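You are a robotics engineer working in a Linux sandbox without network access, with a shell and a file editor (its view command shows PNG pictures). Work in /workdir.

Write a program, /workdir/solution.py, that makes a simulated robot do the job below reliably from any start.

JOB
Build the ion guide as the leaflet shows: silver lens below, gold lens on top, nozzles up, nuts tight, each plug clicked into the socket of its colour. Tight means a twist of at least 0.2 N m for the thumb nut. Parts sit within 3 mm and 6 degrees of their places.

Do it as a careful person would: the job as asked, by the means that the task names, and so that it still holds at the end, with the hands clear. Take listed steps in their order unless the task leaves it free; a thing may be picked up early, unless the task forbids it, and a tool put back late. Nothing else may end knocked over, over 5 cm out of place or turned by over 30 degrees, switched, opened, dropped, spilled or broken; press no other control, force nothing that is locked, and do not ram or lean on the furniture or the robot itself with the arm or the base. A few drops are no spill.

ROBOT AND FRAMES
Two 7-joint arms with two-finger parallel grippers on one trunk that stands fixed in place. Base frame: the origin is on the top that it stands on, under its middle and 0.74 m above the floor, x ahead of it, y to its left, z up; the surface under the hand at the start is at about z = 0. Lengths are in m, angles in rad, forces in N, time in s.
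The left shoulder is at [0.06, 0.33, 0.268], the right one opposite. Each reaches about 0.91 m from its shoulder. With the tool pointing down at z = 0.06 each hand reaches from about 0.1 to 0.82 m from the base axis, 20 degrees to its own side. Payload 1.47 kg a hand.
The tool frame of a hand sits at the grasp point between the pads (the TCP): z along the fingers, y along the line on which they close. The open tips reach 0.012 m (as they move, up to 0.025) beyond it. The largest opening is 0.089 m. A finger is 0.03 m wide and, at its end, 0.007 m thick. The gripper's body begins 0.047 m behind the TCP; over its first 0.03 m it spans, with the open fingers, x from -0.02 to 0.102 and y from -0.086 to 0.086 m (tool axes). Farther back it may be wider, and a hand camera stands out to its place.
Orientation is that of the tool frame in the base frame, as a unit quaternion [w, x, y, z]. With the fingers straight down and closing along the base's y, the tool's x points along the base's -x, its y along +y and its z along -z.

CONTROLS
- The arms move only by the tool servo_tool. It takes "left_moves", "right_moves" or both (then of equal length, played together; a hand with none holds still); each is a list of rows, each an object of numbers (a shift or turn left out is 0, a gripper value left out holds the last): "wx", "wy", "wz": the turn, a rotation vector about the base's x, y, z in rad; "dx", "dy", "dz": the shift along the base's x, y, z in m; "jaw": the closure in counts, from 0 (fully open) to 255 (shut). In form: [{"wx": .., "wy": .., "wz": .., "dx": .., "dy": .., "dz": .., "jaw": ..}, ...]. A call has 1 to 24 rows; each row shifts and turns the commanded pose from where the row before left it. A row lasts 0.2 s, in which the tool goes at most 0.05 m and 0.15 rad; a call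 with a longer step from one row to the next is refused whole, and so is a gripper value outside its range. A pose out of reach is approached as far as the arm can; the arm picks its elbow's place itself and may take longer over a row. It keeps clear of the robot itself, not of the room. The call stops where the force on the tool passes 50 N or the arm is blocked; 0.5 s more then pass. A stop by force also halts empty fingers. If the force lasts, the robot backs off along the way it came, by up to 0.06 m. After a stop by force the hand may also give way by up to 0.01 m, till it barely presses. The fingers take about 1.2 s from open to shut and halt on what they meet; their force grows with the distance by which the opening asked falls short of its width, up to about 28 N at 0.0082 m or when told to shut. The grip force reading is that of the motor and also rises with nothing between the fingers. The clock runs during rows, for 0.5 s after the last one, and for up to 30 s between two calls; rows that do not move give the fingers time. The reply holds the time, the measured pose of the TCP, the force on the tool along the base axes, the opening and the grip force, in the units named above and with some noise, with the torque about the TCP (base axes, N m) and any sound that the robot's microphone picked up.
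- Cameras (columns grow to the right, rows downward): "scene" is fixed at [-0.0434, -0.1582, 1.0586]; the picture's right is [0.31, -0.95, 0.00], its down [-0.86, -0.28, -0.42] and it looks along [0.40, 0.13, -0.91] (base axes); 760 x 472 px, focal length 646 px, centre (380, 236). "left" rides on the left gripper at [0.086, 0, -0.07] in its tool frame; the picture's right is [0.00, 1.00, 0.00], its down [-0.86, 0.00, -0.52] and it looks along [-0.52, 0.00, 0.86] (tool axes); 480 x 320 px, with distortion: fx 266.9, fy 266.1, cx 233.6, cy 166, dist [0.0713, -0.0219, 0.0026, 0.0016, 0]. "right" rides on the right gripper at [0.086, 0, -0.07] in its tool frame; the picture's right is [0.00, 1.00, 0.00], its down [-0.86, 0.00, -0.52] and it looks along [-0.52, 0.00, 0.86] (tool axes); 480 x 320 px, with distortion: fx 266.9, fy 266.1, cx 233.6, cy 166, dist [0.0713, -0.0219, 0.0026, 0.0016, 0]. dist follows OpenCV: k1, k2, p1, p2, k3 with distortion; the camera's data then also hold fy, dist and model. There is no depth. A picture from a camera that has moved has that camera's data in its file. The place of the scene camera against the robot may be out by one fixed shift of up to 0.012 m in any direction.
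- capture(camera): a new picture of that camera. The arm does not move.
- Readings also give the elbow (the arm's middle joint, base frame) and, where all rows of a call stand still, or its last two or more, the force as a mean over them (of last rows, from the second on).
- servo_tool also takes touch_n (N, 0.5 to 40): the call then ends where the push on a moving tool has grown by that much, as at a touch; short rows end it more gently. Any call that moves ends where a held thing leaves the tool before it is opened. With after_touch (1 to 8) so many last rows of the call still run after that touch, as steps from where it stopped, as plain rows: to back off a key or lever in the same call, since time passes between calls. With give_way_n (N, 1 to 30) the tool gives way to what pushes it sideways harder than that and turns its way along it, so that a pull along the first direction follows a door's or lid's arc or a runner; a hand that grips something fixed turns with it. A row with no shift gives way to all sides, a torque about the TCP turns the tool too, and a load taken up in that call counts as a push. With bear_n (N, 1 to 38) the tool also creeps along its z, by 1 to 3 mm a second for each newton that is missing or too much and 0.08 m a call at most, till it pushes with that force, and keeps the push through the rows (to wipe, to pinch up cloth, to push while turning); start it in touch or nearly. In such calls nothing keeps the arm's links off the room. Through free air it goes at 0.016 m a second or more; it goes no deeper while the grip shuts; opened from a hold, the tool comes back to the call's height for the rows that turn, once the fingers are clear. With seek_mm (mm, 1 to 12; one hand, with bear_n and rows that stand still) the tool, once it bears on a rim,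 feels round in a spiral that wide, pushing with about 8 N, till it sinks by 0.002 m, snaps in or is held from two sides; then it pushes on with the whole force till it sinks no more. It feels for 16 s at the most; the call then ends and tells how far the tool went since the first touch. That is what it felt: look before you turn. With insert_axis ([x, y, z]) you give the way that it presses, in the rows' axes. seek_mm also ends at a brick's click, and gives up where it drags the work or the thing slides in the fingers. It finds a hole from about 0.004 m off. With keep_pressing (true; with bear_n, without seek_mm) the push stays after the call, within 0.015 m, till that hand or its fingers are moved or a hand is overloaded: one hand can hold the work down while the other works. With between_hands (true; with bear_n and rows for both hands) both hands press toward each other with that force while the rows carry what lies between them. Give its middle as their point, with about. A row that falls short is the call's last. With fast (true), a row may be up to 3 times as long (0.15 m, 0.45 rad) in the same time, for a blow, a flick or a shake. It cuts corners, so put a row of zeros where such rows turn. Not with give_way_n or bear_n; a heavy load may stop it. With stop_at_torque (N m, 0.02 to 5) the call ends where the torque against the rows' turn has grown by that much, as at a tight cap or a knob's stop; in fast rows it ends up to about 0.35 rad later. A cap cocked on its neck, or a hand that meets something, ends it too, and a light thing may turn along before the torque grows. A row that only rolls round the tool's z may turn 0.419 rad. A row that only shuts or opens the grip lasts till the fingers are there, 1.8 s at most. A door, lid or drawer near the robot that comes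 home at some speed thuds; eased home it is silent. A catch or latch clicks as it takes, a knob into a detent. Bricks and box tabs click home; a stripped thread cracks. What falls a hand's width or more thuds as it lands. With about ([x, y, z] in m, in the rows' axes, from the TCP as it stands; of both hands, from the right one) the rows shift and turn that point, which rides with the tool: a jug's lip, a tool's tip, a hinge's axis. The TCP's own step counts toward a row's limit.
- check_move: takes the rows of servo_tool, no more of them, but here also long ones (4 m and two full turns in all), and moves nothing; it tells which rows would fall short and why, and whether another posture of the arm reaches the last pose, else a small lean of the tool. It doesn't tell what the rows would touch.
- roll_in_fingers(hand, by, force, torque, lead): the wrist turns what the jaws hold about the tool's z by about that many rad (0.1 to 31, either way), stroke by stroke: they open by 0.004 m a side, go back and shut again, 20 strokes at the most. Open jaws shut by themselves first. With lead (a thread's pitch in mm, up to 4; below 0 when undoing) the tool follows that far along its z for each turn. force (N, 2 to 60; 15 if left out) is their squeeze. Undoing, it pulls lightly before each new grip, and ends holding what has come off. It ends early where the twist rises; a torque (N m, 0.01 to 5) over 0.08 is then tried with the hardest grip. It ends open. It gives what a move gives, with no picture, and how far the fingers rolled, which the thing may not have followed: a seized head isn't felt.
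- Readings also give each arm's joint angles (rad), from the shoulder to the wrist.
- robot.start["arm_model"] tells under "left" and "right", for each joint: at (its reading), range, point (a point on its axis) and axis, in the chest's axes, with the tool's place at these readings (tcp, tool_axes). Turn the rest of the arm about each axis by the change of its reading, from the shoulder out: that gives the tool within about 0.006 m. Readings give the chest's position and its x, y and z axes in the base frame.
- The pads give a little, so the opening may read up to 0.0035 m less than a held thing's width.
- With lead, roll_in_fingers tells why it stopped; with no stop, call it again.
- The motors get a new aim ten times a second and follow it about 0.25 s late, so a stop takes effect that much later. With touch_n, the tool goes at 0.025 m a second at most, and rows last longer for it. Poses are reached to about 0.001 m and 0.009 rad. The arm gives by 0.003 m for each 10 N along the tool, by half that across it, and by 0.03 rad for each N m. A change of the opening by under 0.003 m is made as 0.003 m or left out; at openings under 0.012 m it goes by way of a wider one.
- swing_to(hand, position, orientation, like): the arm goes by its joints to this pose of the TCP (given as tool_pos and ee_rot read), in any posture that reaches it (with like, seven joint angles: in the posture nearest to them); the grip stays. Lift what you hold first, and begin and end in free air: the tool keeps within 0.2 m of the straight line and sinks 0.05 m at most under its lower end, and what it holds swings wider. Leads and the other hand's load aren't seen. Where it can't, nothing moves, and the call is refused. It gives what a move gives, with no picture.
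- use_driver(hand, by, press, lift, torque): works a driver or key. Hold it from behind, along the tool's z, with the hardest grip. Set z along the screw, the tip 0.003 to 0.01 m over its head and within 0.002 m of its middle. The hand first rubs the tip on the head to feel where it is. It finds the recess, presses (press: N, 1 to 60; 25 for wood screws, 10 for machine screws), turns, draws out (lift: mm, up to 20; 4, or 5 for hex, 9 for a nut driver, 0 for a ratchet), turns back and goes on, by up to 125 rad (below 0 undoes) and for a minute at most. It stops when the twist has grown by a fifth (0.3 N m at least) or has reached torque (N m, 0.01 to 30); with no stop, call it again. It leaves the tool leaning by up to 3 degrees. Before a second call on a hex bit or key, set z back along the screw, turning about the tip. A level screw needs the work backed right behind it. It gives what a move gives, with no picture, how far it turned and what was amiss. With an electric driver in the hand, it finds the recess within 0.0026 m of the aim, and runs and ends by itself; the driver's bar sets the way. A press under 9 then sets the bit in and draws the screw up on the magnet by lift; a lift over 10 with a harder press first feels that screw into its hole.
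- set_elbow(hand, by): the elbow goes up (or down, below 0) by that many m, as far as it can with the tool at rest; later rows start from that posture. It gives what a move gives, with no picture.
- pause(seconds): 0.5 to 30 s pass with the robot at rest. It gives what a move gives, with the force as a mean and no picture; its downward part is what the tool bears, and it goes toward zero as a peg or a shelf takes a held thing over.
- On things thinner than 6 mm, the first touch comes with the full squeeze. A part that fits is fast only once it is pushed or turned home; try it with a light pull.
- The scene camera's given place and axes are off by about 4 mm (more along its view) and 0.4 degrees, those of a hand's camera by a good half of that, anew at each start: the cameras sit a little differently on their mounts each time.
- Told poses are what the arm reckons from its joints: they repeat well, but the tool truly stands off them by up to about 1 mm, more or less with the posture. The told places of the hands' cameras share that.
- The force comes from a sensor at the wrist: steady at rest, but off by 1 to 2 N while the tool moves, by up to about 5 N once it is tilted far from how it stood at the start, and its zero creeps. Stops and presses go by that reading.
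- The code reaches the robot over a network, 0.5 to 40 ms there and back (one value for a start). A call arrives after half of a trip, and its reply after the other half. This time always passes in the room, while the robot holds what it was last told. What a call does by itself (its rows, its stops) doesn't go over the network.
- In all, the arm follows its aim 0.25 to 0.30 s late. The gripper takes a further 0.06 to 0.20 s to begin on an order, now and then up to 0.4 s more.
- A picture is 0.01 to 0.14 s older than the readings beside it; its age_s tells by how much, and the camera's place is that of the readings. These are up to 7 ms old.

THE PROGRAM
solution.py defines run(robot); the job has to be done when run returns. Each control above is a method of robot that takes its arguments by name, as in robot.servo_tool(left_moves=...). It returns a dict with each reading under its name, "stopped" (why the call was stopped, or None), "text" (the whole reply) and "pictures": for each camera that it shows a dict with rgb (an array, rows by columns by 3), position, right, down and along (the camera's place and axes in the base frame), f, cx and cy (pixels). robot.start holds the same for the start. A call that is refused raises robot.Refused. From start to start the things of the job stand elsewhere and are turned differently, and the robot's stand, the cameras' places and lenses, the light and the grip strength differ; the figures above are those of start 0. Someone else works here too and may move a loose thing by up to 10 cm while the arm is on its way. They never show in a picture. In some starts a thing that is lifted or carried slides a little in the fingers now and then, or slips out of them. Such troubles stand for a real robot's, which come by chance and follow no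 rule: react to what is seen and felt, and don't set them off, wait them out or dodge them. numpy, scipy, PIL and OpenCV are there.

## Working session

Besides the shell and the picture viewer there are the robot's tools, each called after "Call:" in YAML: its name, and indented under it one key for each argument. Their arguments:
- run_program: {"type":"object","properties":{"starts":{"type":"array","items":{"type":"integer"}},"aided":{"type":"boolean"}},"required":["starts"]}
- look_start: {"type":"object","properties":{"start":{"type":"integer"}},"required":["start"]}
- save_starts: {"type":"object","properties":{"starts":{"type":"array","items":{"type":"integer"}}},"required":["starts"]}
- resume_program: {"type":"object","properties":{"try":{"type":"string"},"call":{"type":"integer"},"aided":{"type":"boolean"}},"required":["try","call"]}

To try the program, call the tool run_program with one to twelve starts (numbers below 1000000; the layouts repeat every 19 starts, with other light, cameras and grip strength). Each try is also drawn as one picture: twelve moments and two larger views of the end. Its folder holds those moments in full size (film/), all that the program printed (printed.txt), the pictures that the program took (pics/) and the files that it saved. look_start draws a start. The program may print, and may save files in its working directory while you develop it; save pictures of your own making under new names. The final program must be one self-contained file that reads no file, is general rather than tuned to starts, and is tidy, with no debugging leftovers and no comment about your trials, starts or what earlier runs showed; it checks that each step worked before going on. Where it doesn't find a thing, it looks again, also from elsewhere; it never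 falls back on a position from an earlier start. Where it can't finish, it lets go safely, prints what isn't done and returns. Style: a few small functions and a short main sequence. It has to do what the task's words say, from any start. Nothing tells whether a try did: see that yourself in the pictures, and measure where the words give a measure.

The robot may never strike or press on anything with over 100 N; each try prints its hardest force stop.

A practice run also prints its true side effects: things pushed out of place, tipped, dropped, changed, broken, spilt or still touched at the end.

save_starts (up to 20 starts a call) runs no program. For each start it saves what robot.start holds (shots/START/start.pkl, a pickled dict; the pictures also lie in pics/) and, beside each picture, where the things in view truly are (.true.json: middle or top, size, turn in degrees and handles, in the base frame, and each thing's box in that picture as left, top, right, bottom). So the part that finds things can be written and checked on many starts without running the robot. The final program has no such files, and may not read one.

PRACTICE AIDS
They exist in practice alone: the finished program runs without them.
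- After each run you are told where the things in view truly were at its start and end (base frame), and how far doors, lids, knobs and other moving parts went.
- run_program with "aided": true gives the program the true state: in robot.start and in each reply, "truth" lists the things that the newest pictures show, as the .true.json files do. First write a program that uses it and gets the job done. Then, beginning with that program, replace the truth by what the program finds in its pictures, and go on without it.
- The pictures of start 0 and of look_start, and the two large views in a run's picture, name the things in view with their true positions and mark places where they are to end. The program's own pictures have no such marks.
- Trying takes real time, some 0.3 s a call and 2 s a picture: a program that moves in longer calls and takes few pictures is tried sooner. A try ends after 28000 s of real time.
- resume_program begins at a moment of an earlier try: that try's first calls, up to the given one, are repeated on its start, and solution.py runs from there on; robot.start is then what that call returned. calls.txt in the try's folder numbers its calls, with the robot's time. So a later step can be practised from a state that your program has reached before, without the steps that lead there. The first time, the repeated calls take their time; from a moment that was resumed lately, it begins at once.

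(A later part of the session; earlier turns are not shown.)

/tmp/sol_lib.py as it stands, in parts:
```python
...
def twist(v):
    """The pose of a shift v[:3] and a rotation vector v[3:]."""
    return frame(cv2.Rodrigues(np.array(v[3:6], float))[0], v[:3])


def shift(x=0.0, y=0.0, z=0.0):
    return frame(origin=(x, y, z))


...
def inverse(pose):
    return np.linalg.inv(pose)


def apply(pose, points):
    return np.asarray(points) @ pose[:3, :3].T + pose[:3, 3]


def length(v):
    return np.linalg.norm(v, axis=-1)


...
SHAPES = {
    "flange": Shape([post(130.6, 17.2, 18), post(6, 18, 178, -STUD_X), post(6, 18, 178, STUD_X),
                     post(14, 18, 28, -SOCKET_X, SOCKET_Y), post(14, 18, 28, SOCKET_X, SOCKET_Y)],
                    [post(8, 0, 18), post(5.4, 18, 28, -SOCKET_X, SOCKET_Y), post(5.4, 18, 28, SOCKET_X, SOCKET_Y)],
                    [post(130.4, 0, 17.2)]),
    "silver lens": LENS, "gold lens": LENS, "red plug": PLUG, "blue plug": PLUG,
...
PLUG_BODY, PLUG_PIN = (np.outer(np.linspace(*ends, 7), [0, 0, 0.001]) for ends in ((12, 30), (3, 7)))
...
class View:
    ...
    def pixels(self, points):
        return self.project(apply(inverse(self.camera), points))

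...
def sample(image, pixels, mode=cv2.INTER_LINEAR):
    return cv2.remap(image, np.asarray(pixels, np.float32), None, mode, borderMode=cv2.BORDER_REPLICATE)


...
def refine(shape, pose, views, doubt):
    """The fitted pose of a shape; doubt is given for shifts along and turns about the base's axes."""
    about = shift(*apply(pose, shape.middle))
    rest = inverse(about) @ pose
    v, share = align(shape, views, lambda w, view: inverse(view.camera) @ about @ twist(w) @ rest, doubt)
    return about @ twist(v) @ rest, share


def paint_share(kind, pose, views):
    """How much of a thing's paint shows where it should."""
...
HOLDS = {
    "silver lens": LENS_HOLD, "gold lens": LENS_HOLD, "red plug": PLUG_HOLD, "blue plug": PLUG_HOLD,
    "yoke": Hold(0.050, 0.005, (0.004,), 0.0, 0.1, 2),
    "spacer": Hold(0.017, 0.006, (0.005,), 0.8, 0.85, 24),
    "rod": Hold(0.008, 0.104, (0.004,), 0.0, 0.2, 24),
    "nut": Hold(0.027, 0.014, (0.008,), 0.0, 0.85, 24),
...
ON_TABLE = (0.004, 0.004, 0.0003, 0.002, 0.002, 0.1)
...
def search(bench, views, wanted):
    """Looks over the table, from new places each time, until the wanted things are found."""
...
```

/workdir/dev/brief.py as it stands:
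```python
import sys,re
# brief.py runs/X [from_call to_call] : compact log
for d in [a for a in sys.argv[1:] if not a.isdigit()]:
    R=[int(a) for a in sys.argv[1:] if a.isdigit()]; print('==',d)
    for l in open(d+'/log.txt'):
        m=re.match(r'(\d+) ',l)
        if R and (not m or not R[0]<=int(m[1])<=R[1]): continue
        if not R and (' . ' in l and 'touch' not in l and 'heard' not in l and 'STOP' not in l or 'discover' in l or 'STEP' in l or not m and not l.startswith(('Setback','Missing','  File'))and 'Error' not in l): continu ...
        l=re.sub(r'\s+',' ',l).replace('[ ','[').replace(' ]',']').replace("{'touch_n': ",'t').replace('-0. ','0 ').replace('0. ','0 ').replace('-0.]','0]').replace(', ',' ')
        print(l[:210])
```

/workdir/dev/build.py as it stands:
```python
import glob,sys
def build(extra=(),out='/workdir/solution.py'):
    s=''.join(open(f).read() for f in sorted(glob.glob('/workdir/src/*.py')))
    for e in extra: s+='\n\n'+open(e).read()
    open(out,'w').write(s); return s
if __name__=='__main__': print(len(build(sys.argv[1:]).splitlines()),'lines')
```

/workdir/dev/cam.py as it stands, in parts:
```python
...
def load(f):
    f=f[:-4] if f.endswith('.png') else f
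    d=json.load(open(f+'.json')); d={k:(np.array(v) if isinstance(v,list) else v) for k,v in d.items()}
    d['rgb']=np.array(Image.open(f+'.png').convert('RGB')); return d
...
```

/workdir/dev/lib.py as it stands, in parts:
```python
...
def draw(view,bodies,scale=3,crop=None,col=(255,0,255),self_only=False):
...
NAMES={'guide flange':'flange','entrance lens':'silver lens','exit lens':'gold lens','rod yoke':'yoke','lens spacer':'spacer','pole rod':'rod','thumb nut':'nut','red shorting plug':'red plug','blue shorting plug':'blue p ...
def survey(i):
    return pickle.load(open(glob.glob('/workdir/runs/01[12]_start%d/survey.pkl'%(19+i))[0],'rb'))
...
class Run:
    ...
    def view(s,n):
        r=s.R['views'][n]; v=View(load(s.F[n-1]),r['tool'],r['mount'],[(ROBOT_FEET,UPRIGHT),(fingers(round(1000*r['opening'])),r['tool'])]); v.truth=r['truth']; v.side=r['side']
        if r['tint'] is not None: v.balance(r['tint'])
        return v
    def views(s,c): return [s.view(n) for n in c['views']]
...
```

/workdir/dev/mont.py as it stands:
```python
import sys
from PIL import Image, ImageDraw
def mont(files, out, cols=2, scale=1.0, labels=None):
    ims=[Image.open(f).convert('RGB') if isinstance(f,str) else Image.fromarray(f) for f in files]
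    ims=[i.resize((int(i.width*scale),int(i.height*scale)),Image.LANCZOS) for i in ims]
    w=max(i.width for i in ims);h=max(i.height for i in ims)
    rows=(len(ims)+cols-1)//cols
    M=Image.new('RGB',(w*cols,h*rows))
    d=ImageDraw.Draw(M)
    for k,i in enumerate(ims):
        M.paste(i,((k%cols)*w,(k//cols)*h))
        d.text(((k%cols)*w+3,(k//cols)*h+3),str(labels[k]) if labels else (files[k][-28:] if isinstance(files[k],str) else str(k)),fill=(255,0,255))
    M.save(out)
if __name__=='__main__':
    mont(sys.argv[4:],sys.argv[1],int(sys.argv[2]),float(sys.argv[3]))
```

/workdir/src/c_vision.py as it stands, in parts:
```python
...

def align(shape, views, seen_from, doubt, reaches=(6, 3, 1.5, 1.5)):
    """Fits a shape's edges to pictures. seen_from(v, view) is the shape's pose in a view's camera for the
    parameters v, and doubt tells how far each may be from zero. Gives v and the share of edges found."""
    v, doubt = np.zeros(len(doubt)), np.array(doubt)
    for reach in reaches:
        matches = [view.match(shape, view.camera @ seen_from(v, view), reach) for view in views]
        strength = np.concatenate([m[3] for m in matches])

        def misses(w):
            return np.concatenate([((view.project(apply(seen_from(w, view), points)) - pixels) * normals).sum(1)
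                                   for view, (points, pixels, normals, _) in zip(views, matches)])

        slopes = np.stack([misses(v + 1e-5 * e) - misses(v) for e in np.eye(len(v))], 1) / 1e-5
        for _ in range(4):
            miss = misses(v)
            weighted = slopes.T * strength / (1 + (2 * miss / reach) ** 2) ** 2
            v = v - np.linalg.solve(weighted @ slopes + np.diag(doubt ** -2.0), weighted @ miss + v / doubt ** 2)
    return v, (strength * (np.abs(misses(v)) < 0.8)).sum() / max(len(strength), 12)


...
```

```bash
cd /workdir && cat > /tmp/t2.py <<'E'
exec(open('/workdir/dev/lib.py').read())
for i in range(19):
    pics,truth=survey(i); seen={}
    T=truth if isinstance(truth,list) else list(truth.values())
    for t in T:
        if t['name'] in ('lens spacer','thumb nut','red shorting plug','blue shorting plug','rod yoke'):
            for b in ((0.06,0.33),(0.06,-0.33),(0,0)):
                d=np.array(t['centre'][:2])-b; r=length(d)
                if r<(0.15 if b[1] else 0.12): seen[(t['name'][:14],int(r*1000),int(np.degrees(np.arctan2(d[1],d[0]))*(np.sign(b[1]) or 1)),'LMR'[int(1-np.sign(b[1]))])]=1
    print(i,*['%s r%d b%d %s;'%k for k in seen])
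E
python /tmp/t2.py | sed 's/lens //g; s/thumb //g; s/ shorting p*//g;s/rod //g'
```

```text
0 spacer r102 b38 L; spacer r129 b-98 L; spacer r141 b-57 L;
1 yoke r145 b-15 L; yoke r133 b-59 R;
2 nut r115 b-61 M;
3 yoke r114 b-35 M; blue r142 b-25 R; spacer r110 b-80 L;
4 spacer r119 b13 M; yoke r119 b101 R; nut r94 b-127 R;
5 nut r94 b-81 R; spacer r88 b-50 L;
6 spacer r139 b-116 L; red r118 b-18 R; spacer r110 b-50 L;
7 spacer r149 b-43 L; spacer r146 b0 L; spacer r117 b29 L;
8 yoke r105 b-19 M; spacer r117 b-5 L;
9 yoke r135 b60 R;
10 yoke r118 b-21 L;
11 yoke r140 b-75 L; nut r95 b0 M;
12 spacer r119 b37 M;
13 spacer r97 b-59 L;
14 spacer r95 b-129 L; red r110 b7 M; spacer r100 b72 L;
15 yoke r140 b-61 R; spacer r116 b28 M; blue r143 b2 R; spacer r89 b-50 L;
16 nut r129 b1 R; red r119 b-23 R; spacer r82 b-109 L;
17 spacer r114 b13 L; spacer r107 b-83 L;
18 nut r121 b61 R; red r143 b15 R;
```

```bash
cd /workdir && cat > /tmp/t3.py <<'E'
exec(open('/workdir/dev/lib.py').read())
ims=[]
for rn in ('018_start8','018_start1','018_start5'):
    R=Run(rn); done=set()
    for c in R.calls:
        if c['name']=='measure' and c['kind']=='blue plug' and c['n'] not in done and len(done)<5 and not c['args']:
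            done.add(c['n']); V=R.views(c); sh=SHAPES['blue plug']
            p,s=refine(sh,c['pose'],V,ON_TABLE); ps=paint_share('blue plug',p,V)
            pts=apply(p,PLUG_BODY); t=sample(V[0].tones,V[0].pixels(pts)[None])[0][3]; t2=sample(V[0].tones,V[0].pixels(apply(p,PLUG_PIN))[None])[0][3]
            print(rn,c['n'],'edges %.2f paint %.2f'%(s,ps),np.round(t,2),np.round(t2,2))
            ims.append(draw(V[0],[(sh,p)],3,(260,260)))
while len(ims)%5: ims.append(ims[0]*0)
cv2.imwrite('/tmp/m.png',np.vstack([np.hstack(ims[i:i+5]) for i in range(0,len(ims),5)])[...,::-1])
E
python /tmp/t3.py
```

```text
018_start8 171 edges 0.63 paint 1.00 [-0.6  -0.13 -0.74] [-0.45  0.3   1.02]
018_start8 265 edges 0.51 paint 0.96 [-0.5  -0.1  -0.68] [-0.06  0.21  0.73]
018_start8 276 edges 0.61 paint 0.65 [-0.51 -0.11 -0.7 ] [-0.38 -0.05 -0.65]
018_start8 292 edges 0.57 paint 0.94 [-0.5  -0.16 -0.76] [-0.45  0.3   0.89]
018_start8 402 edges 0.69 paint 0.65 [-0.76 -0.23 -0.85] [-0.78 -0.23 -0.83]
018_start1 175 edges 0.00 paint 0.08 [ 0.02  0.   -0.  ] [-0.01 -0.01  0.  ]
018_start1 233 edges 0.57 paint 0.88 [-0.59 -0.14 -0.75] [-0.62  0.3   0.95]
018_start1 251 edges 0.63 paint 0.96 [-0.4  -0.11 -0.71] [0.01 0.22 0.78]
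018_start1 343 edges 0.70 paint 0.96 [-0.34 -0.12 -0.68] [0.01 0.22 0.8 ]
018_start5 188 edges 0.57 paint 1.00 [-0.37 -0.07 -0.64] [-0.22  0.26  0.84]
018_start5 205 edges 0.27 paint 0.85 [-0.67 -0.11 -0.73] [-0.58  0.17  0.33]
018_start5 262 edges 0.62 paint 0.98 [-0.53 -0.15 -0.73] [-0.45  0.31  1.  ]
```

View /tmp/m.png

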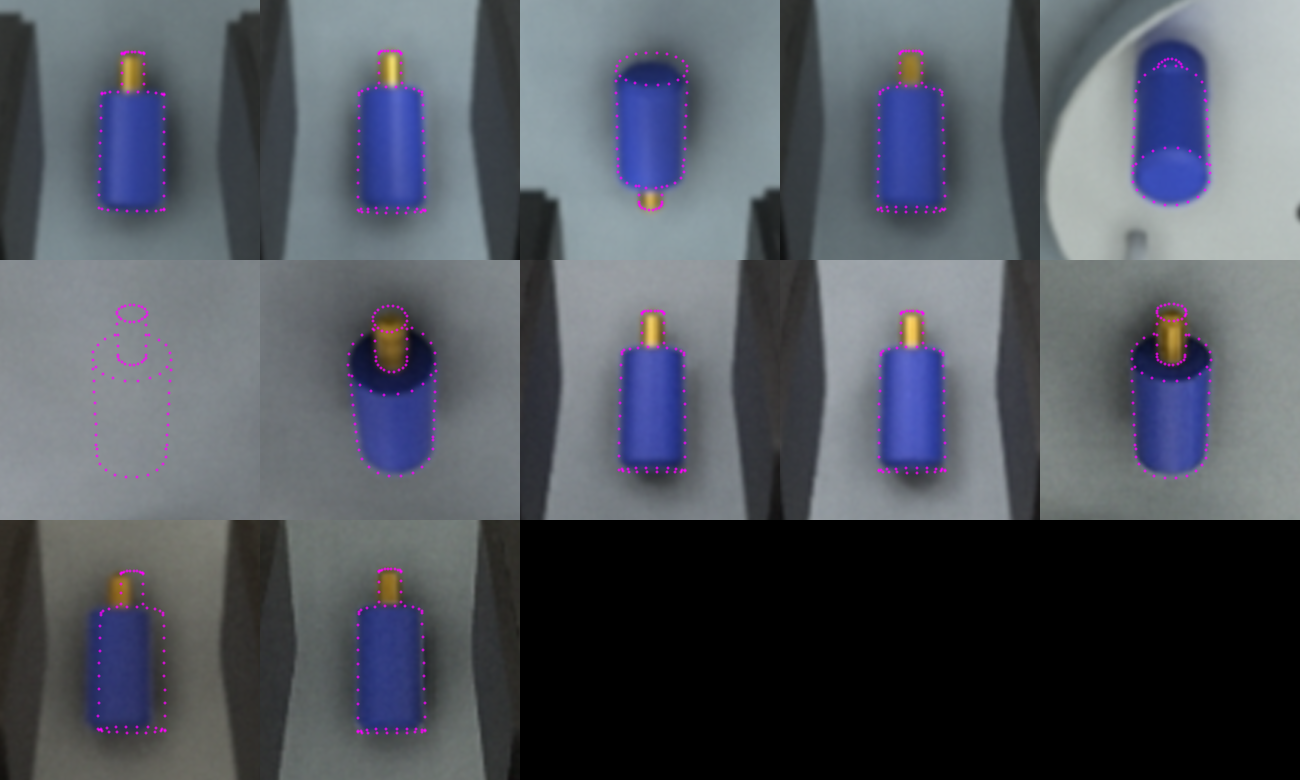

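```bash
cd /workdir && python dev/brief.py runs/018_start8 303 410 | grep -v "pause\|swing" | sed "s/{'stops so far': 1//; s/'stopped in row.*//" | grep -v "held\|\[0 0 6.\]" | cut -c1-150 | awk 'NR<8 || /RECOVER|LOCATE|PICK|measure|t28|t38|t6|heard/' | head -40; python dev/brief.py runs/018_start1 170 232 | grep "LOCATE\|RECOVER\|PICK" | cut -c1-160
```

```text
== runs/018_start8
304 372 measure flange q 0.75 moved [-0.3 0.9 -0.3] [-0.003 0.007 0.011] err [-0.2 0.5 0.] tilt 0 yaw -14.0 
305 373 . servo l [20 34.6 0.3] -> [367.6 6.5 227.6] F [-0.6 -3.1 -1.3] Tz -0.24 w 0.0137 } 
306 375 . servo l [0.8 1.3 -161.5] -> [369.5 7.7 65.8] F [-0.2 -2.9 -1.0] Tz -0.2 w 0.0137 } 
308 376 measure flange q 0.30 moved [0.3 -1. 0.4] [-0.002 -0.001 0] err [0 -0.3 0.4] tilt 0 yaw -14.0 
309 377 . servo l [0.3 -1. 0.6] -> [368.9 7.3 65.3] F [-0.5 -3.1 -0.7] Tz -0.25 w 0.0137 } 
310 378 . servo l [0 0 -10.] t6} -> [368.8 7.4 60.4] F [-0.9 -2.3 -0.3] Tz -0.23 w 0.0137 STOP touch  
316 384 . servo l [0 0 -10.] t6} -> [368.8 7.8 60.4] F [-1.1 -3.0 0.1] Tz -0.28 w 0.0137 STOP touch  
322 389 . servo l [0 0 -10.] t6} -> [370.4 6.8 62.] F [-1.2 -2.7 -1.0] Tz -0.26 w 0.0137 STOP touch  
328 394 . servo l [0 0 -10.] t6} -> [369.3 6.5 61.2] F [-0.8 -2.3 -0.6] Tz -0.22 w 0.0137 STOP touch  
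334 399 . servo l [0 0 -10.] t6} -> [369.6 7.6 60.8] F [-1.5 -2.7 -1.0] Tz -0.27 w 0.0137 STOP touch  
340 404 . servo l [0 0 -10.] t6} -> [368.1 8.2 56.4] F [-0.2 -3.1 -1.3] Tz -0.24 w 0.0137 } 
341 406 . servo l [0 0 -17.] t28} -> [368.8 7.9 53.3] F [-0.7 -2.5 0.3] Tz -0.22 w 0.0137 STOP touch {'heard': 'snap' 'stops so far': 1 
346 412 measure flange q 0.87 moved [0 0.1 1.3] [-0.004 0 -0.01] err [0 0.2 1.7] tilt 0 yaw -14.0 
346 412 measure blue plug q 0.80 moved [0.1 0.1 -4.1] [0 0 0] 
346 412 RECOVER Missing('the blue plug is not where it should be') 
395 462 LOCATE blue plug 4.1s [0.351 0.019 0.034] axis [-0.01 0 1.] 
395 462 PICK blue plug left c1.4 tilt -0.30 at [0.351 0.02 0.062] J[1. -0.1 -0.1 1.9 -0.3 1.4 -1.] 
402 478 measure blue plug q 0.92 moved [0.5 -0.2 -0.1] [0 0 -0.002] 
402 478 measure blue plug q 0.23 moved [1.9 2.7 0.] [0 0 -0.001] 
406 483 . servo l [0 0 240.3] -> [351.4 19.7 302.] F [1.1 0.3 -0.7] Tz 0.02 w 0.0137 {'heard': 'pop' 'stops so far': 1} 
175 239 RECOVER Missing('the blue plug is not where it should be') 
227 294 LOCATE blue plug 4.1s [0.195 -0.294 0.007] axis [-0.99 -0.12 0] 
227 294 PICK blue plug right c1.6 tilt -0.60 at [0.192 -0.294 0.03] J[0.2 -0.4 0 2.2 0 1.9 0.1] 
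```

```bash
cd /workdir && python - <<'E'
import re
p='src/c_vision.py'; s=open(p).read()
s=s.replace('''def align(shape, views, seen_from, doubt, reaches=(6, 3, 1.5, 1.5)):
    """Fits a shape's edges to pictures. seen_from(v, view) is the shape's pose in a view's camera for the
    parameters v, and doubt tells how far each may be from zero. Gives v and the share of edges found."""''',
'''def align(shape, views, seen_from, doubt, reaches=(6, 3, 1.5, 1.5), trust=30):
    """Fits a shape's edges to pictures. seen_from(v, view) is the shape's pose in a view's camera for the
    parameters v, and doubt tells how far each may be from zero. All edges together count as much as `trust`
    points that are each a pixel off. Gives v and the share of edges found."""''')
s=s.replace('''            weighted = slopes.T * strength / (1 + (2 * miss / reach) ** 2) ** 2
''','''            weighted = slopes.T * strength * trust / max(len(miss), 12) / (1 + (2 * miss / reach) ** 2) ** 2
''')
open(p,'w').write(s)
E
cat > dev/evalheld.py <<'E'
exec(open('/workdir/dev/lib.py').read())
import collections
cases=[]
for rn in sys.argv[1:]:
    R=Run(rn); last=None
    for c in R.calls:
        if c['name']!='held': continue
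        if len(c['views'])==2: anchor=c['offset']; k=0
        k+=1
        if k>2: continue
        V=R.views(c); T=[t for t in V[-1].truth if NAMES.get(t['name'])==c['kind']]
        if not T: continue
        sh=SHAPES[c['kind']]; m=apply(V[-1].tool@anchor,sh.middle); t=min(T,key=lambda t:length(m-t['centre']))
        if length(m-t['centre'])<0.01:
            for v in V: v.rgb=v.tones=None
            cases.append((c['kind'],k,anchor,V,np.array(t['centre'])))
def fit(kind,anchor,V,doubt,trust):
    pads=shift(*apply(anchor,[0,0,HOLDS[kind].height])); rest=inverse(pads)@anchor
    v,share=align(SHAPES[kind],V,lambda w,view: inverse(view.mount)@pads@twist(w)@rest,doubt,(10,5,2.5,1.5),trust)
    return pads@twist(v)@rest
for name,doubt,trust in [('none',None,0),('old',(.002,.0002,.0007,.003,.015,.003),300),('iso1 30',(.001,.0002,.001,.003,.015,.003),30),('iso1 10',(.001,.0002,.001,.003,.015,.003),10),('iso.7 20',(.0007,.0002,.0007,.003,.015,.003),20)]:
    E=collections.defaultdict(list)
    for kind,k,anchor,V,c in cases:
        o=fit(kind,anchor,V,doubt,trust) if doubt else anchor
        e=(apply(V[-1].tool@o,SHAPES[kind].middle)-c)*1000; y=V[-1].tool[:3,1]
        E[kind.split()[-1]].append([e@np.cross(y,[0,0,1]),e@y,e[2]])
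    print(name,*['\n   %-7s n%d mean %s sd %s max %s'%(k,len(e),np.round(np.mean(e,0),1),np.round(np.std(e,0),1),np.round(np.abs(e).max(0),1)) for k,e in E.items()])
E
python dev/evalheld.py 018_start1 018_start3 018_start8 018_start5 018_start0 018_start4
```

```text
none 
   plug    n14 mean [-0.2 -0.   0.8] sd [0.9 0.5 0.5] max [2.2 0.9 1.9] 
   lens    n14 mean [0.7 0.  0.6] sd [0.4 0.4 0.4] max [1.4 0.8 1.4] 
   spacer  n34 mean [ 0.5 -0.1 -0.3] sd [0.7 0.4 0.5] max [2.1 0.9 1.5] 
   yoke    n20 mean [0.4 0.2 1. ] sd [0.4 0.4 1.6] max [1.5 1.1 5.1] 
   rod     n44 mean [ 1.6 -0.1  0.4] sd [0.6 0.6 1. ] max [3.  1.4 3.9] 
   nut     n8 mean [0.4 0.1 0.1] sd [0.4 0.7 0.3] max [1.  1.3 0.5]
old 
   plug    n14 mean [ 1.6 -0.   0.6] sd [1.1 0.5 0.6] max [3.1 0.9 1.8] 
   lens    n14 mean [0.8 0.1 0.6] sd [0.5 0.5 0.5] max [1.8 1.1 1.6] 
   spacer  n34 mean [ 0.7  0.  -1.5] sd [0.8 0.4 0.6] max [2.8 1.  2.9] 
   yoke    n20 mean [0.4 0.2 0.3] sd [0.3 0.5 0.6] max [1.2 1.3 1.6] 
   rod     n44 mean [ 0.9 -0.1  0.3] sd [0.8 0.5 1. ] max [2.8 1.  3.9] 
   nut     n8 mean [ 1.2  0.1 -0.6] sd [0.3 0.5 0.2] max [1.8 0.9 0.9]
iso1 30 
   plug    n14 mean [ 0.2 -0.   0.8] sd [0.9 0.5 0.6] max [2.  0.9 2.1] 
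   lens    n14 mean [0.8 0.  0.6] sd [0.5 0.5 0.5] max [1.8 1.  1.5] 
   spacer  n34 mean [ 0.6 -0.  -0.5] sd [0.7 0.4 0.5] max [2.3 0.9 1.3] 
   yoke    n20 mean [0.3 0.2 0.6] sd [0.5 0.5 0.7] max [1.3 1.3 2. ] 
   rod     n44 mean [ 1.4 -0.1  0.4] sd [0.7 0.5 1. ] max [2.6 1.3 4. ] 
   nut     n8 mean [0.6 0.1 0. ] sd [0.4 0.7 0.2] max [1.3 1.2 0.4]
iso1 10 
   plug    n14 mean [-0.1 -0.   0.9] sd [0.9 0.5 0.6] max [2.2 0.9 2.1] 
   lens    n14 mean [0.8 0.  0.6] sd [0.5 0.4 0.4] max [1.6 0.9 1.5] 
   spacer  n34 mean [ 0.6 -0.  -0.3] sd [0.7 0.4 0.5] max [2.3 0.8 1.2] 
   yoke    n20 mean [0.4 0.2 0.9] sd [0.3 0.5 1.5] max [1.  1.2 5. ] 
   rod     n44 mean [ 1.5 -0.1  0.4] sd [0.6 0.5 1. ] max [2.6 1.4 3.8] 
   nut     n8 mean [0.5 0.1 0.1] sd [0.4 0.7 0.2] max [1.2 1.3 0.4]
iso.7 20 
   plug    n14 mean [-0.1 -0.   0.9] sd [0.9 0.5 0.6] max [2.2 0.9 2.1] 
   lens    n14 mean [0.8 0.  0.6] sd [0.5 0.5 0.4] max [1.7 0.9 1.5] 
   spacer  n34 mean [ 0.6 -0.  -0.3] sd [0.7 0.4 0.5] max [2.3 0.9 1.2] 
   yoke    n20 mean [0.4 0.2 0.9] sd [0.3 0.5 1.5] max [1.  1.2 5.1] 
   rod     n44 mean [ 1.5 -0.1  0.4] sd [0.6 0.5 1. ] max [2.5 1.3 3.9] 
   nut     n8 mean [0.5 0.1 0.1] sd [0.4 0.7 0.2] max [1.2 1.3 0.4]
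```

```bash
cd /workdir && grep -h " held " runs/01[678]*/log.txt | awk '{print}' | python -c "
import sys,re
for l in sys.stdin:
    m=re.search(r'held (.*) q (\S+) moved \[(.*?)\] \[(.*?)\]',l)
    a=[float(x) for x in m[3].split()]; r=[float(x) for x in m[4].split()]
    if (max(map(abs,a))>2 or max(map(abs,r))>0.025 or float(m[2])<0.4): print(re.sub(' +',' ',l.strip()))
" | head -20
python - <<'E'
import re,glob,collections
H=collections.defaultdict(list)
for f in glob.glob('/workdir/runs/01[678]*/log.txt'):
    k=None
    for l in open(f):
        if ' MOUNT ' in l: k=l.split('MOUNT ')[1].split(' c')[0].rsplit(' ',1)[0]; H[k].append(0)
        elif 'SET_DOWN' in l or 'PICK' in l: k=None
        elif k and "'touch_n': 6" in l and 'STOP' in l: H[k][-1]+=1
for k,v in H.items(): print(k,v)
E
```

```text
305 338 held silver lens q 0.78 moved [-0.5 0.2 4.2] [-0. 0.002 0.001] err [-0.5 1.2 0.5] tilt 0 yaw 92.0
red plug [1, 5, 0, 0, 0, 5, 0, 0, 0, 5]
blue plug [11, 5, 11, 11, 11, 0, 11, 0, 11, 1, 0, 5, 11, 1, 11, 5, 11]
silver lens [0, 0, 0, 0, 0, 0, 0]
spacer [1, 0, 0, 1, 0, 0, 0, 0, 0, 0, 1, 0, 0, 3, 0, 0, 0, 0, 0, 0, 0]
yoke [0, 0, 0, 0, 0, 0, 0, 0, 0, 0, 0, 0]
rod [0, 0, 0, 0, 0, 0, 0, 0, 0, 0, 0, 0, 0, 0, 0, 0, 0, 0, 0, 0, 0, 0, 0, 0, 0, 0, 0, 0, 0]
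gold lens [0, 0]
nut [0, 1, 0, 0, 1]Traceback (most recent call last):
  File "<string>", line 5, in <module>
    a=[float(x) for x in m[3].split()]; r=[float(x) for x in m[4].split()]
                         ~^^^
TypeError: 'NoneType' object is not subscriptable
```

```bash
cd /workdir && cat > /tmp/t4.py <<'E'
import pickle,glob
for f in sorted(glob.glob('/workdir/runs/01[678]*/rec.pkl')):
    R=pickle.load(open(f,'rb')); last=None
    for n,v in R['views'].items():
        z=sorted((round(t['centre'][0],2),t['centre'][2],t['tilt']) for t in v['truth'] if t['name']=='thumb nut' and 0.15<t['centre'][2]<0.181)
        fl=[(t['centre'][:2],t['yaw']) for t in v['truth'] if t['name']=='guide flange']
        if z and [a[1] for a in z]!=last: print(f[14:25],v['call'],[a[1:] for a in z],fl); last=[a[1] for a in z]
E
python /tmp/t4.py | head -30; python dev/brief.py runs/018_start1 790 830 | grep -v "pause\|swing" | cut -c1-170 | head -24
```

```text
018_start1/ 810 [(0.176, 0)] [([0.283, -0.01], -96.0)]
018_start1/ 931 [(0.176, 0), (0.176, 0)] [([0.283, -0.01], -96.0)]
018_start1/ 947 [(0.176, 5), (0.168, 0)] [([0.283, -0.01], -96.0)]
018_start3/ 966 [(0.176, 0)] [([0.303, 0.028], -91.0)]
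018_start3/ 1003 [(0.175, 0), (0.176, 0)] [([0.303, 0.027], -91.0)]
018_start3/ 1020 [(0.168, 0), (0.176, 3)] [([0.303, 0.027], -91.0)]
018_start3/ 1034 [(0.168, 0), (0.175, 0)] [([0.303, 0.027], -91.0)]
== runs/018_start1
790 1001 . servo l [0 0 263.2] -> [248.7 -171.4 294.7] F [0.1 0.0 -0.4] Tz 0.01 w 0.0264 
790 1001 MOUNT nut left c0.7 tilt 0.00 at [0.287 0.035 0.198] J[0.9 -0.4 0 2.2 0 1.3 0.] 
793 1003 . servo l [31. 25.3 -70.2] -> [317.5 60 223.2] F [0.3 -0.1 -0.8] Tz 0.02 w 0.0264 
796 1005 . servo l [-62. -50.6 0.] -> [255.3 9.5 223.4] F [0.2 -0.3 -0.2] Tz 0.02 w 0.0264 
798 1006 held nut q 0.69 moved [-0.6 -0.1 0.3] [0 0.013 0] err [-1.3 1. -0.4] tilt 0 yaw -101.0 
798 1006 measure flange q 0.86 moved [0.4 0.3 -0.5] [-0.002 -0.001 0.008] err [-0.1 0.1 -1.1] tilt 0 yaw -96.0 
799 1007 . servo l [31. 25.3 0] -> [286.7 34.9 224.] F [0.1 -0.1 -0.3] Tz 0.02 w 0.0264 
800 1008 . servo l [0.1 0.3 -11.4] -> [286.5 35.3 212.7] F [0.5 -0.1 -0.7] Tz 0.02 w 0.0264 
802 1009 held nut q 0.70 moved [0.1 0 0] [0 0.003 0] err [-0.5 0.6 -0.7] tilt 1 yaw -100.0 
803 1010 . servo l [0 0 0] -> [286.5 35.3 212.3] F [0.4 -0.1 -0.7] Tz 0.02 w 0.0264 
804 1012 . servo l [0 0 -10.] t6} -> [286.7 35. 202.] F [0.4 -0.3 -0.1] Tz 0.02 w 0.0264 
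805 1013 . servo l [0 0 -6.6] t10} -> [286.6 35.5 196.2] F [0.3 0.5 0.4] Tz 0.0 w 0.0264 STOP touch {'stopped in row 1 (left hand)': "the force on the tool changed by as 
806 1014 . servo l [0 0 0] 156 -> [286.9 34.6 196.] F [-0.1 -0.2 -0.5] Tz 0.02 w 0.034 
807 1015 . servo l [0 0 97.8] -> [286.1 34.8 294.7] F [0.8 -0.1 -0.2] Tz 0.01 w 0.034 
808 1016 . servo l [38.1 -46. -14.] -> [325.6 -11.1 280.1] F [0.3 0.2 -0.3] Tz 0.01 w 0.034 
810 1017 measure flange q 0.96 moved [0 -0.6 0.3] [0.001 0.001 -0.001] err [-0.1 -0.5 -0.8] tilt 0 yaw -96.0 
810 1017 measure nut q 0.91 moved [0 0 -1.1] [-0.002 -0.002 0.] err [0.1 -0.5 -0.1] tilt 0 yaw -100.0 
810 1017 STEP 15 install nut 
810 1017 PICK nut right c1.1 tilt 0.00 at [0.445 -0.393 0.031] J[-0.2 -0.3 0 2.2 0 1.3 0] 
814 1024 . servo r [0 0 0] 137 -> [444.6 -392.9 294.] F [0.3 -0.1 -0.1] Tz 0.0 w 0.0417 
815 1026 . servo r [0 0 -213.1] -> [444.3 -392.9 81.2] F [0.0 0.0 -0.3] Tz -0.01 w 0.0417 
817 1027 measure nut q 0.83 moved [-0.3 0.5 -0.1] [0 0 0] err [-0.6 0.4 0] tilt 0 yaw 66.0 
818 1028 . servo r [-0.3 0.5 -25.1] -> [444.4 -392.9 55.6] F [0.1 -0.1 -0.2] Tz -0.01 w 0.0417 
```

```bash
cd /workdir && cat > dev/moved.py <<'E'
import pickle,glob,sys,numpy as np
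# moved.py runs/X... : things that moved on the table between pictures
for d in sys.argv[1:]:
    R=pickle.load(open(d+'/rec.pkl','rb')); known={}
    for n,v in R['views'].items():
        for t in v['truth']:
            c=np.array(t['centre']); K=known.setdefault(t['name'],[])
            if c[2]>0.1 or length(c-v['tool'][:3,3])<0.06 if (length:=np.linalg.norm) else 0: continue
            near=[k for k in K if np.linalg.norm(k[0]-c)<0.008]
            if near: near[0][1]=v['call']
            else:
                if v['call']>100 and np.linalg.norm(c[:2]-fl)>0.06 or K and t['name'] in('guide flange','rod stand','plug stand','lens rest'): print(d[5:],t['name'],'new at call',v['call'],c,'others last seen',[(tuple(k[0][:2].tolist()),k[1]) for k in K][-2:])
                K.append([c,v['call']])
            if t['name']=='guide flange': fl=c[:2]
E
python dev/moved.py runs/018_start* runs/016_start* | cut -c1-200; python dev/brief.py runs/018_start1 160 176 | cut -c1-140
```

```text
018_start0 red shorting plug new at call 131 [0.245 0.138 0.007] others last seen [((0.316, -0.391), 112)]
018_start0 blue shorting plug new at call 195 [ 0.281 -0.126  0.007] others last seen [((0.292, -0.155), 178)]
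018_start0 blue shorting plug new at call 289 [ 0.302 -0.205  0.007] others last seen [((0.292, -0.155), 178), ((0.281, -0.126), 195)]
018_start0 rod yoke new at call 614 [ 0.161 -0.079  0.005] others last seen [((0.182, -0.19), 597), ((0.32, 0.009), 614)]
018_start1 red shorting plug new at call 132 [0.236 0.137 0.007] others last seen [((0.188, -0.424), 116)]
018_start1 blue shorting plug new at call 184 [ 0.195 -0.293  0.007] others last seen [((0.229, -0.258), 101)]
018_start1 rod yoke new at call 491 [0.14  0.1   0.005] others last seen [((0.2, 0.292), 474), ((0.127, -0.215), 474)]
018_start1 thumb nut new at call 843 [0.428 0.008 0.01 ] others last seen [((0.445, -0.393), 817), ((0.25, -0.172), 786)]
018_start3 exit lens new at call 847 [0.393 0.208 0.021] others last seen [((0.408, 0.208), 838)]
018_start4 red shorting plug new at call 132 [0.221 0.006 0.007] others last seen [((0.244, -0.315), 112)]
018_start4 red shorting plug new at call 148 [0.177 0.085 0.007] others last seen [((0.244, -0.315), 112), ((0.221, 0.006), 132)]
018_start4 rod yoke new at call 589 [0.179 0.02  0.005] others last seen [((0.037, -0.447), 573), ((0.318, -0.112), 589)]
018_start4 pole rod new at call 750 [ 0.375 -0.441  0.069] others last seen [((0.384, -0.396), 750), ((0.374, -0.441), 619)]
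018_start4 pole rod new at call 1121 [ 0.368 -0.441  0.073] others last seen [((0.374, -0.441), 998), ((0.375, -0.441), 1115)]
018_start5 red shorting plug new at call 128 [ 0.325 -0.001  0.007] others last seen [((0.344, -0.447), 112)]
018_start8 blue shorting plug new at call 292 [ 0.186 -0.12   0.007] others last seen [((0.223, 0.033), 171)]
016_start3 rod yoke new at call 417 [ 0.081 -0.065  0.005] others last seen [((0.529, 0.273), 417), ((0.094, -0.066), 409)]
016_start3 pole rod new at call 531 [ 0.378 -0.232  0.061] others last seen [((0.294, 0.04), 524), ((0.316, 0.041), 524)]
016_start7 red shorting plug new at call 131 [0.141 0.005 0.007] others last seen [((0.09, 0.098), 114)]
016_start7 plug stand new at call 131 [ 0.295 -0.215  0.007] others last seen []
016_start7 rod stand new at call 418 [ 0.388 -0.128  0.012] others last seen []
016_start7 pole rod new at call 425 [ 0.393 -0.183  0.061] others last seen [((0.385, -0.151), 425), ((0.379, -0.196), 418)]
== runs/018_start1
160 212 measure flange q 0.85 moved [0.4 -1.3 0.2] [0.001 -0.002 0.005] err [-0.6 0.3 0.5] tilt 0 yaw -96.0 
160 212 measure red plug q 0.77 moved [0.2 0 -2.3] [0 0.001 0] err [0.1 -0.6 -2.4] tilt 0 yaw 128.0 
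160 212 STEP 1 install blue plug 
160 212 PICK blue plug left c1.5 tilt 0.97 at [0.214 -0.249 0.028] J[1.1 0 0.3 2.1 -1.3 0.7 1.7] 
161 215 . swing r -> [271.9 -541.8 330.5] F [0.3 0.0 0.1] Tz -0.01 w 0.0216 
162 215 REFUSED swing_to it found no way there; nothing moved 
163 216 . swing l -> [272.2 541.4 329.6] F [0.2 0.0 0.1] Tz 0.01 w 0.0887 
164 216 REFUSED swing_to it found no way there; nothing moved 
164 216 RECOVER Blocked('the left arm found no way') 
164 216 PICK blue plug left c1.0 tilt -0.30 at [0.225 -0.256 0.029] J[1.3 0.3 0 1.6 -0.2 1.1 -2.3] 
165 222 . swing l -> [243.1 -248. 301.9] F [0.0 -0.1 0.6] Tz 0.01 w 0.0887 
166 222 CHECK left hand would fall short: row 1 2 3 4 (row 1: the arm would meet the other arm; short by 0.128 m and 0.0 rad; another postur
166 222 RECOVER Blocked("the left arm can't get down there") 
166 222 PICK blue plug left c1.0 tilt 0.30 at [0.225 -0.256 0.029] J[1.3 0.3 0 1.6 -0.2 1.1 0.8] 
167 229 . swing l -> [243. -247.9 301.7] F [-0.1 0.3 0.8] Tz 0.01 w 0.0887 
168 229 CHECK left hand would fall short: row 1 2 3 4 (row 1: the arm would meet the other arm; short by 0.109 m and 0.0 rad; another postur
168 229 RECOVER Blocked("the left arm can't get down there") 
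168 229 PICK blue plug right c1.1 tilt -0.30 at [0.223 -0.255 0.029] J[0.1 -0.8 0 2.5 0.2 1.7 0.7] 
169 234 . swing l -> [272.3 543.1 329.6] F [0.5 0.1 0.3] Tz 0.01 w 0.0887 
170 235 . swing r -> [241.7 -245.5 301.8] F [0.0 0.4 0.3] Tz -0.02 w 0.0216 
172 236 . servo r [0 0 0] 175 -> [241.7 -245.6 301.7] F [0.1 0.3 0.4] Tz -0.02 w 0.0275 
173 238 . servo r [-18.8 -8.7 -222.5] -> [222.7 -254.3 79.7] F [0.1 0.5 0.4] Tz -0.01 w 0.0275 
175 239 measure blue plug q 0.00 moved [0 0 0.] [0 0 0.] 
175 239 measure blue plug q 0.00 moved [0 0 0.] [0 0 0.] 
175 239 RECOVER Missing('the blue plug is not where it should be') 
176 240 . servo r [0 0 0] 153 -> [222.7 -254.5 79.7] F [0.1 0.4 0.4] Tz -0.01 w 0.0355 
```

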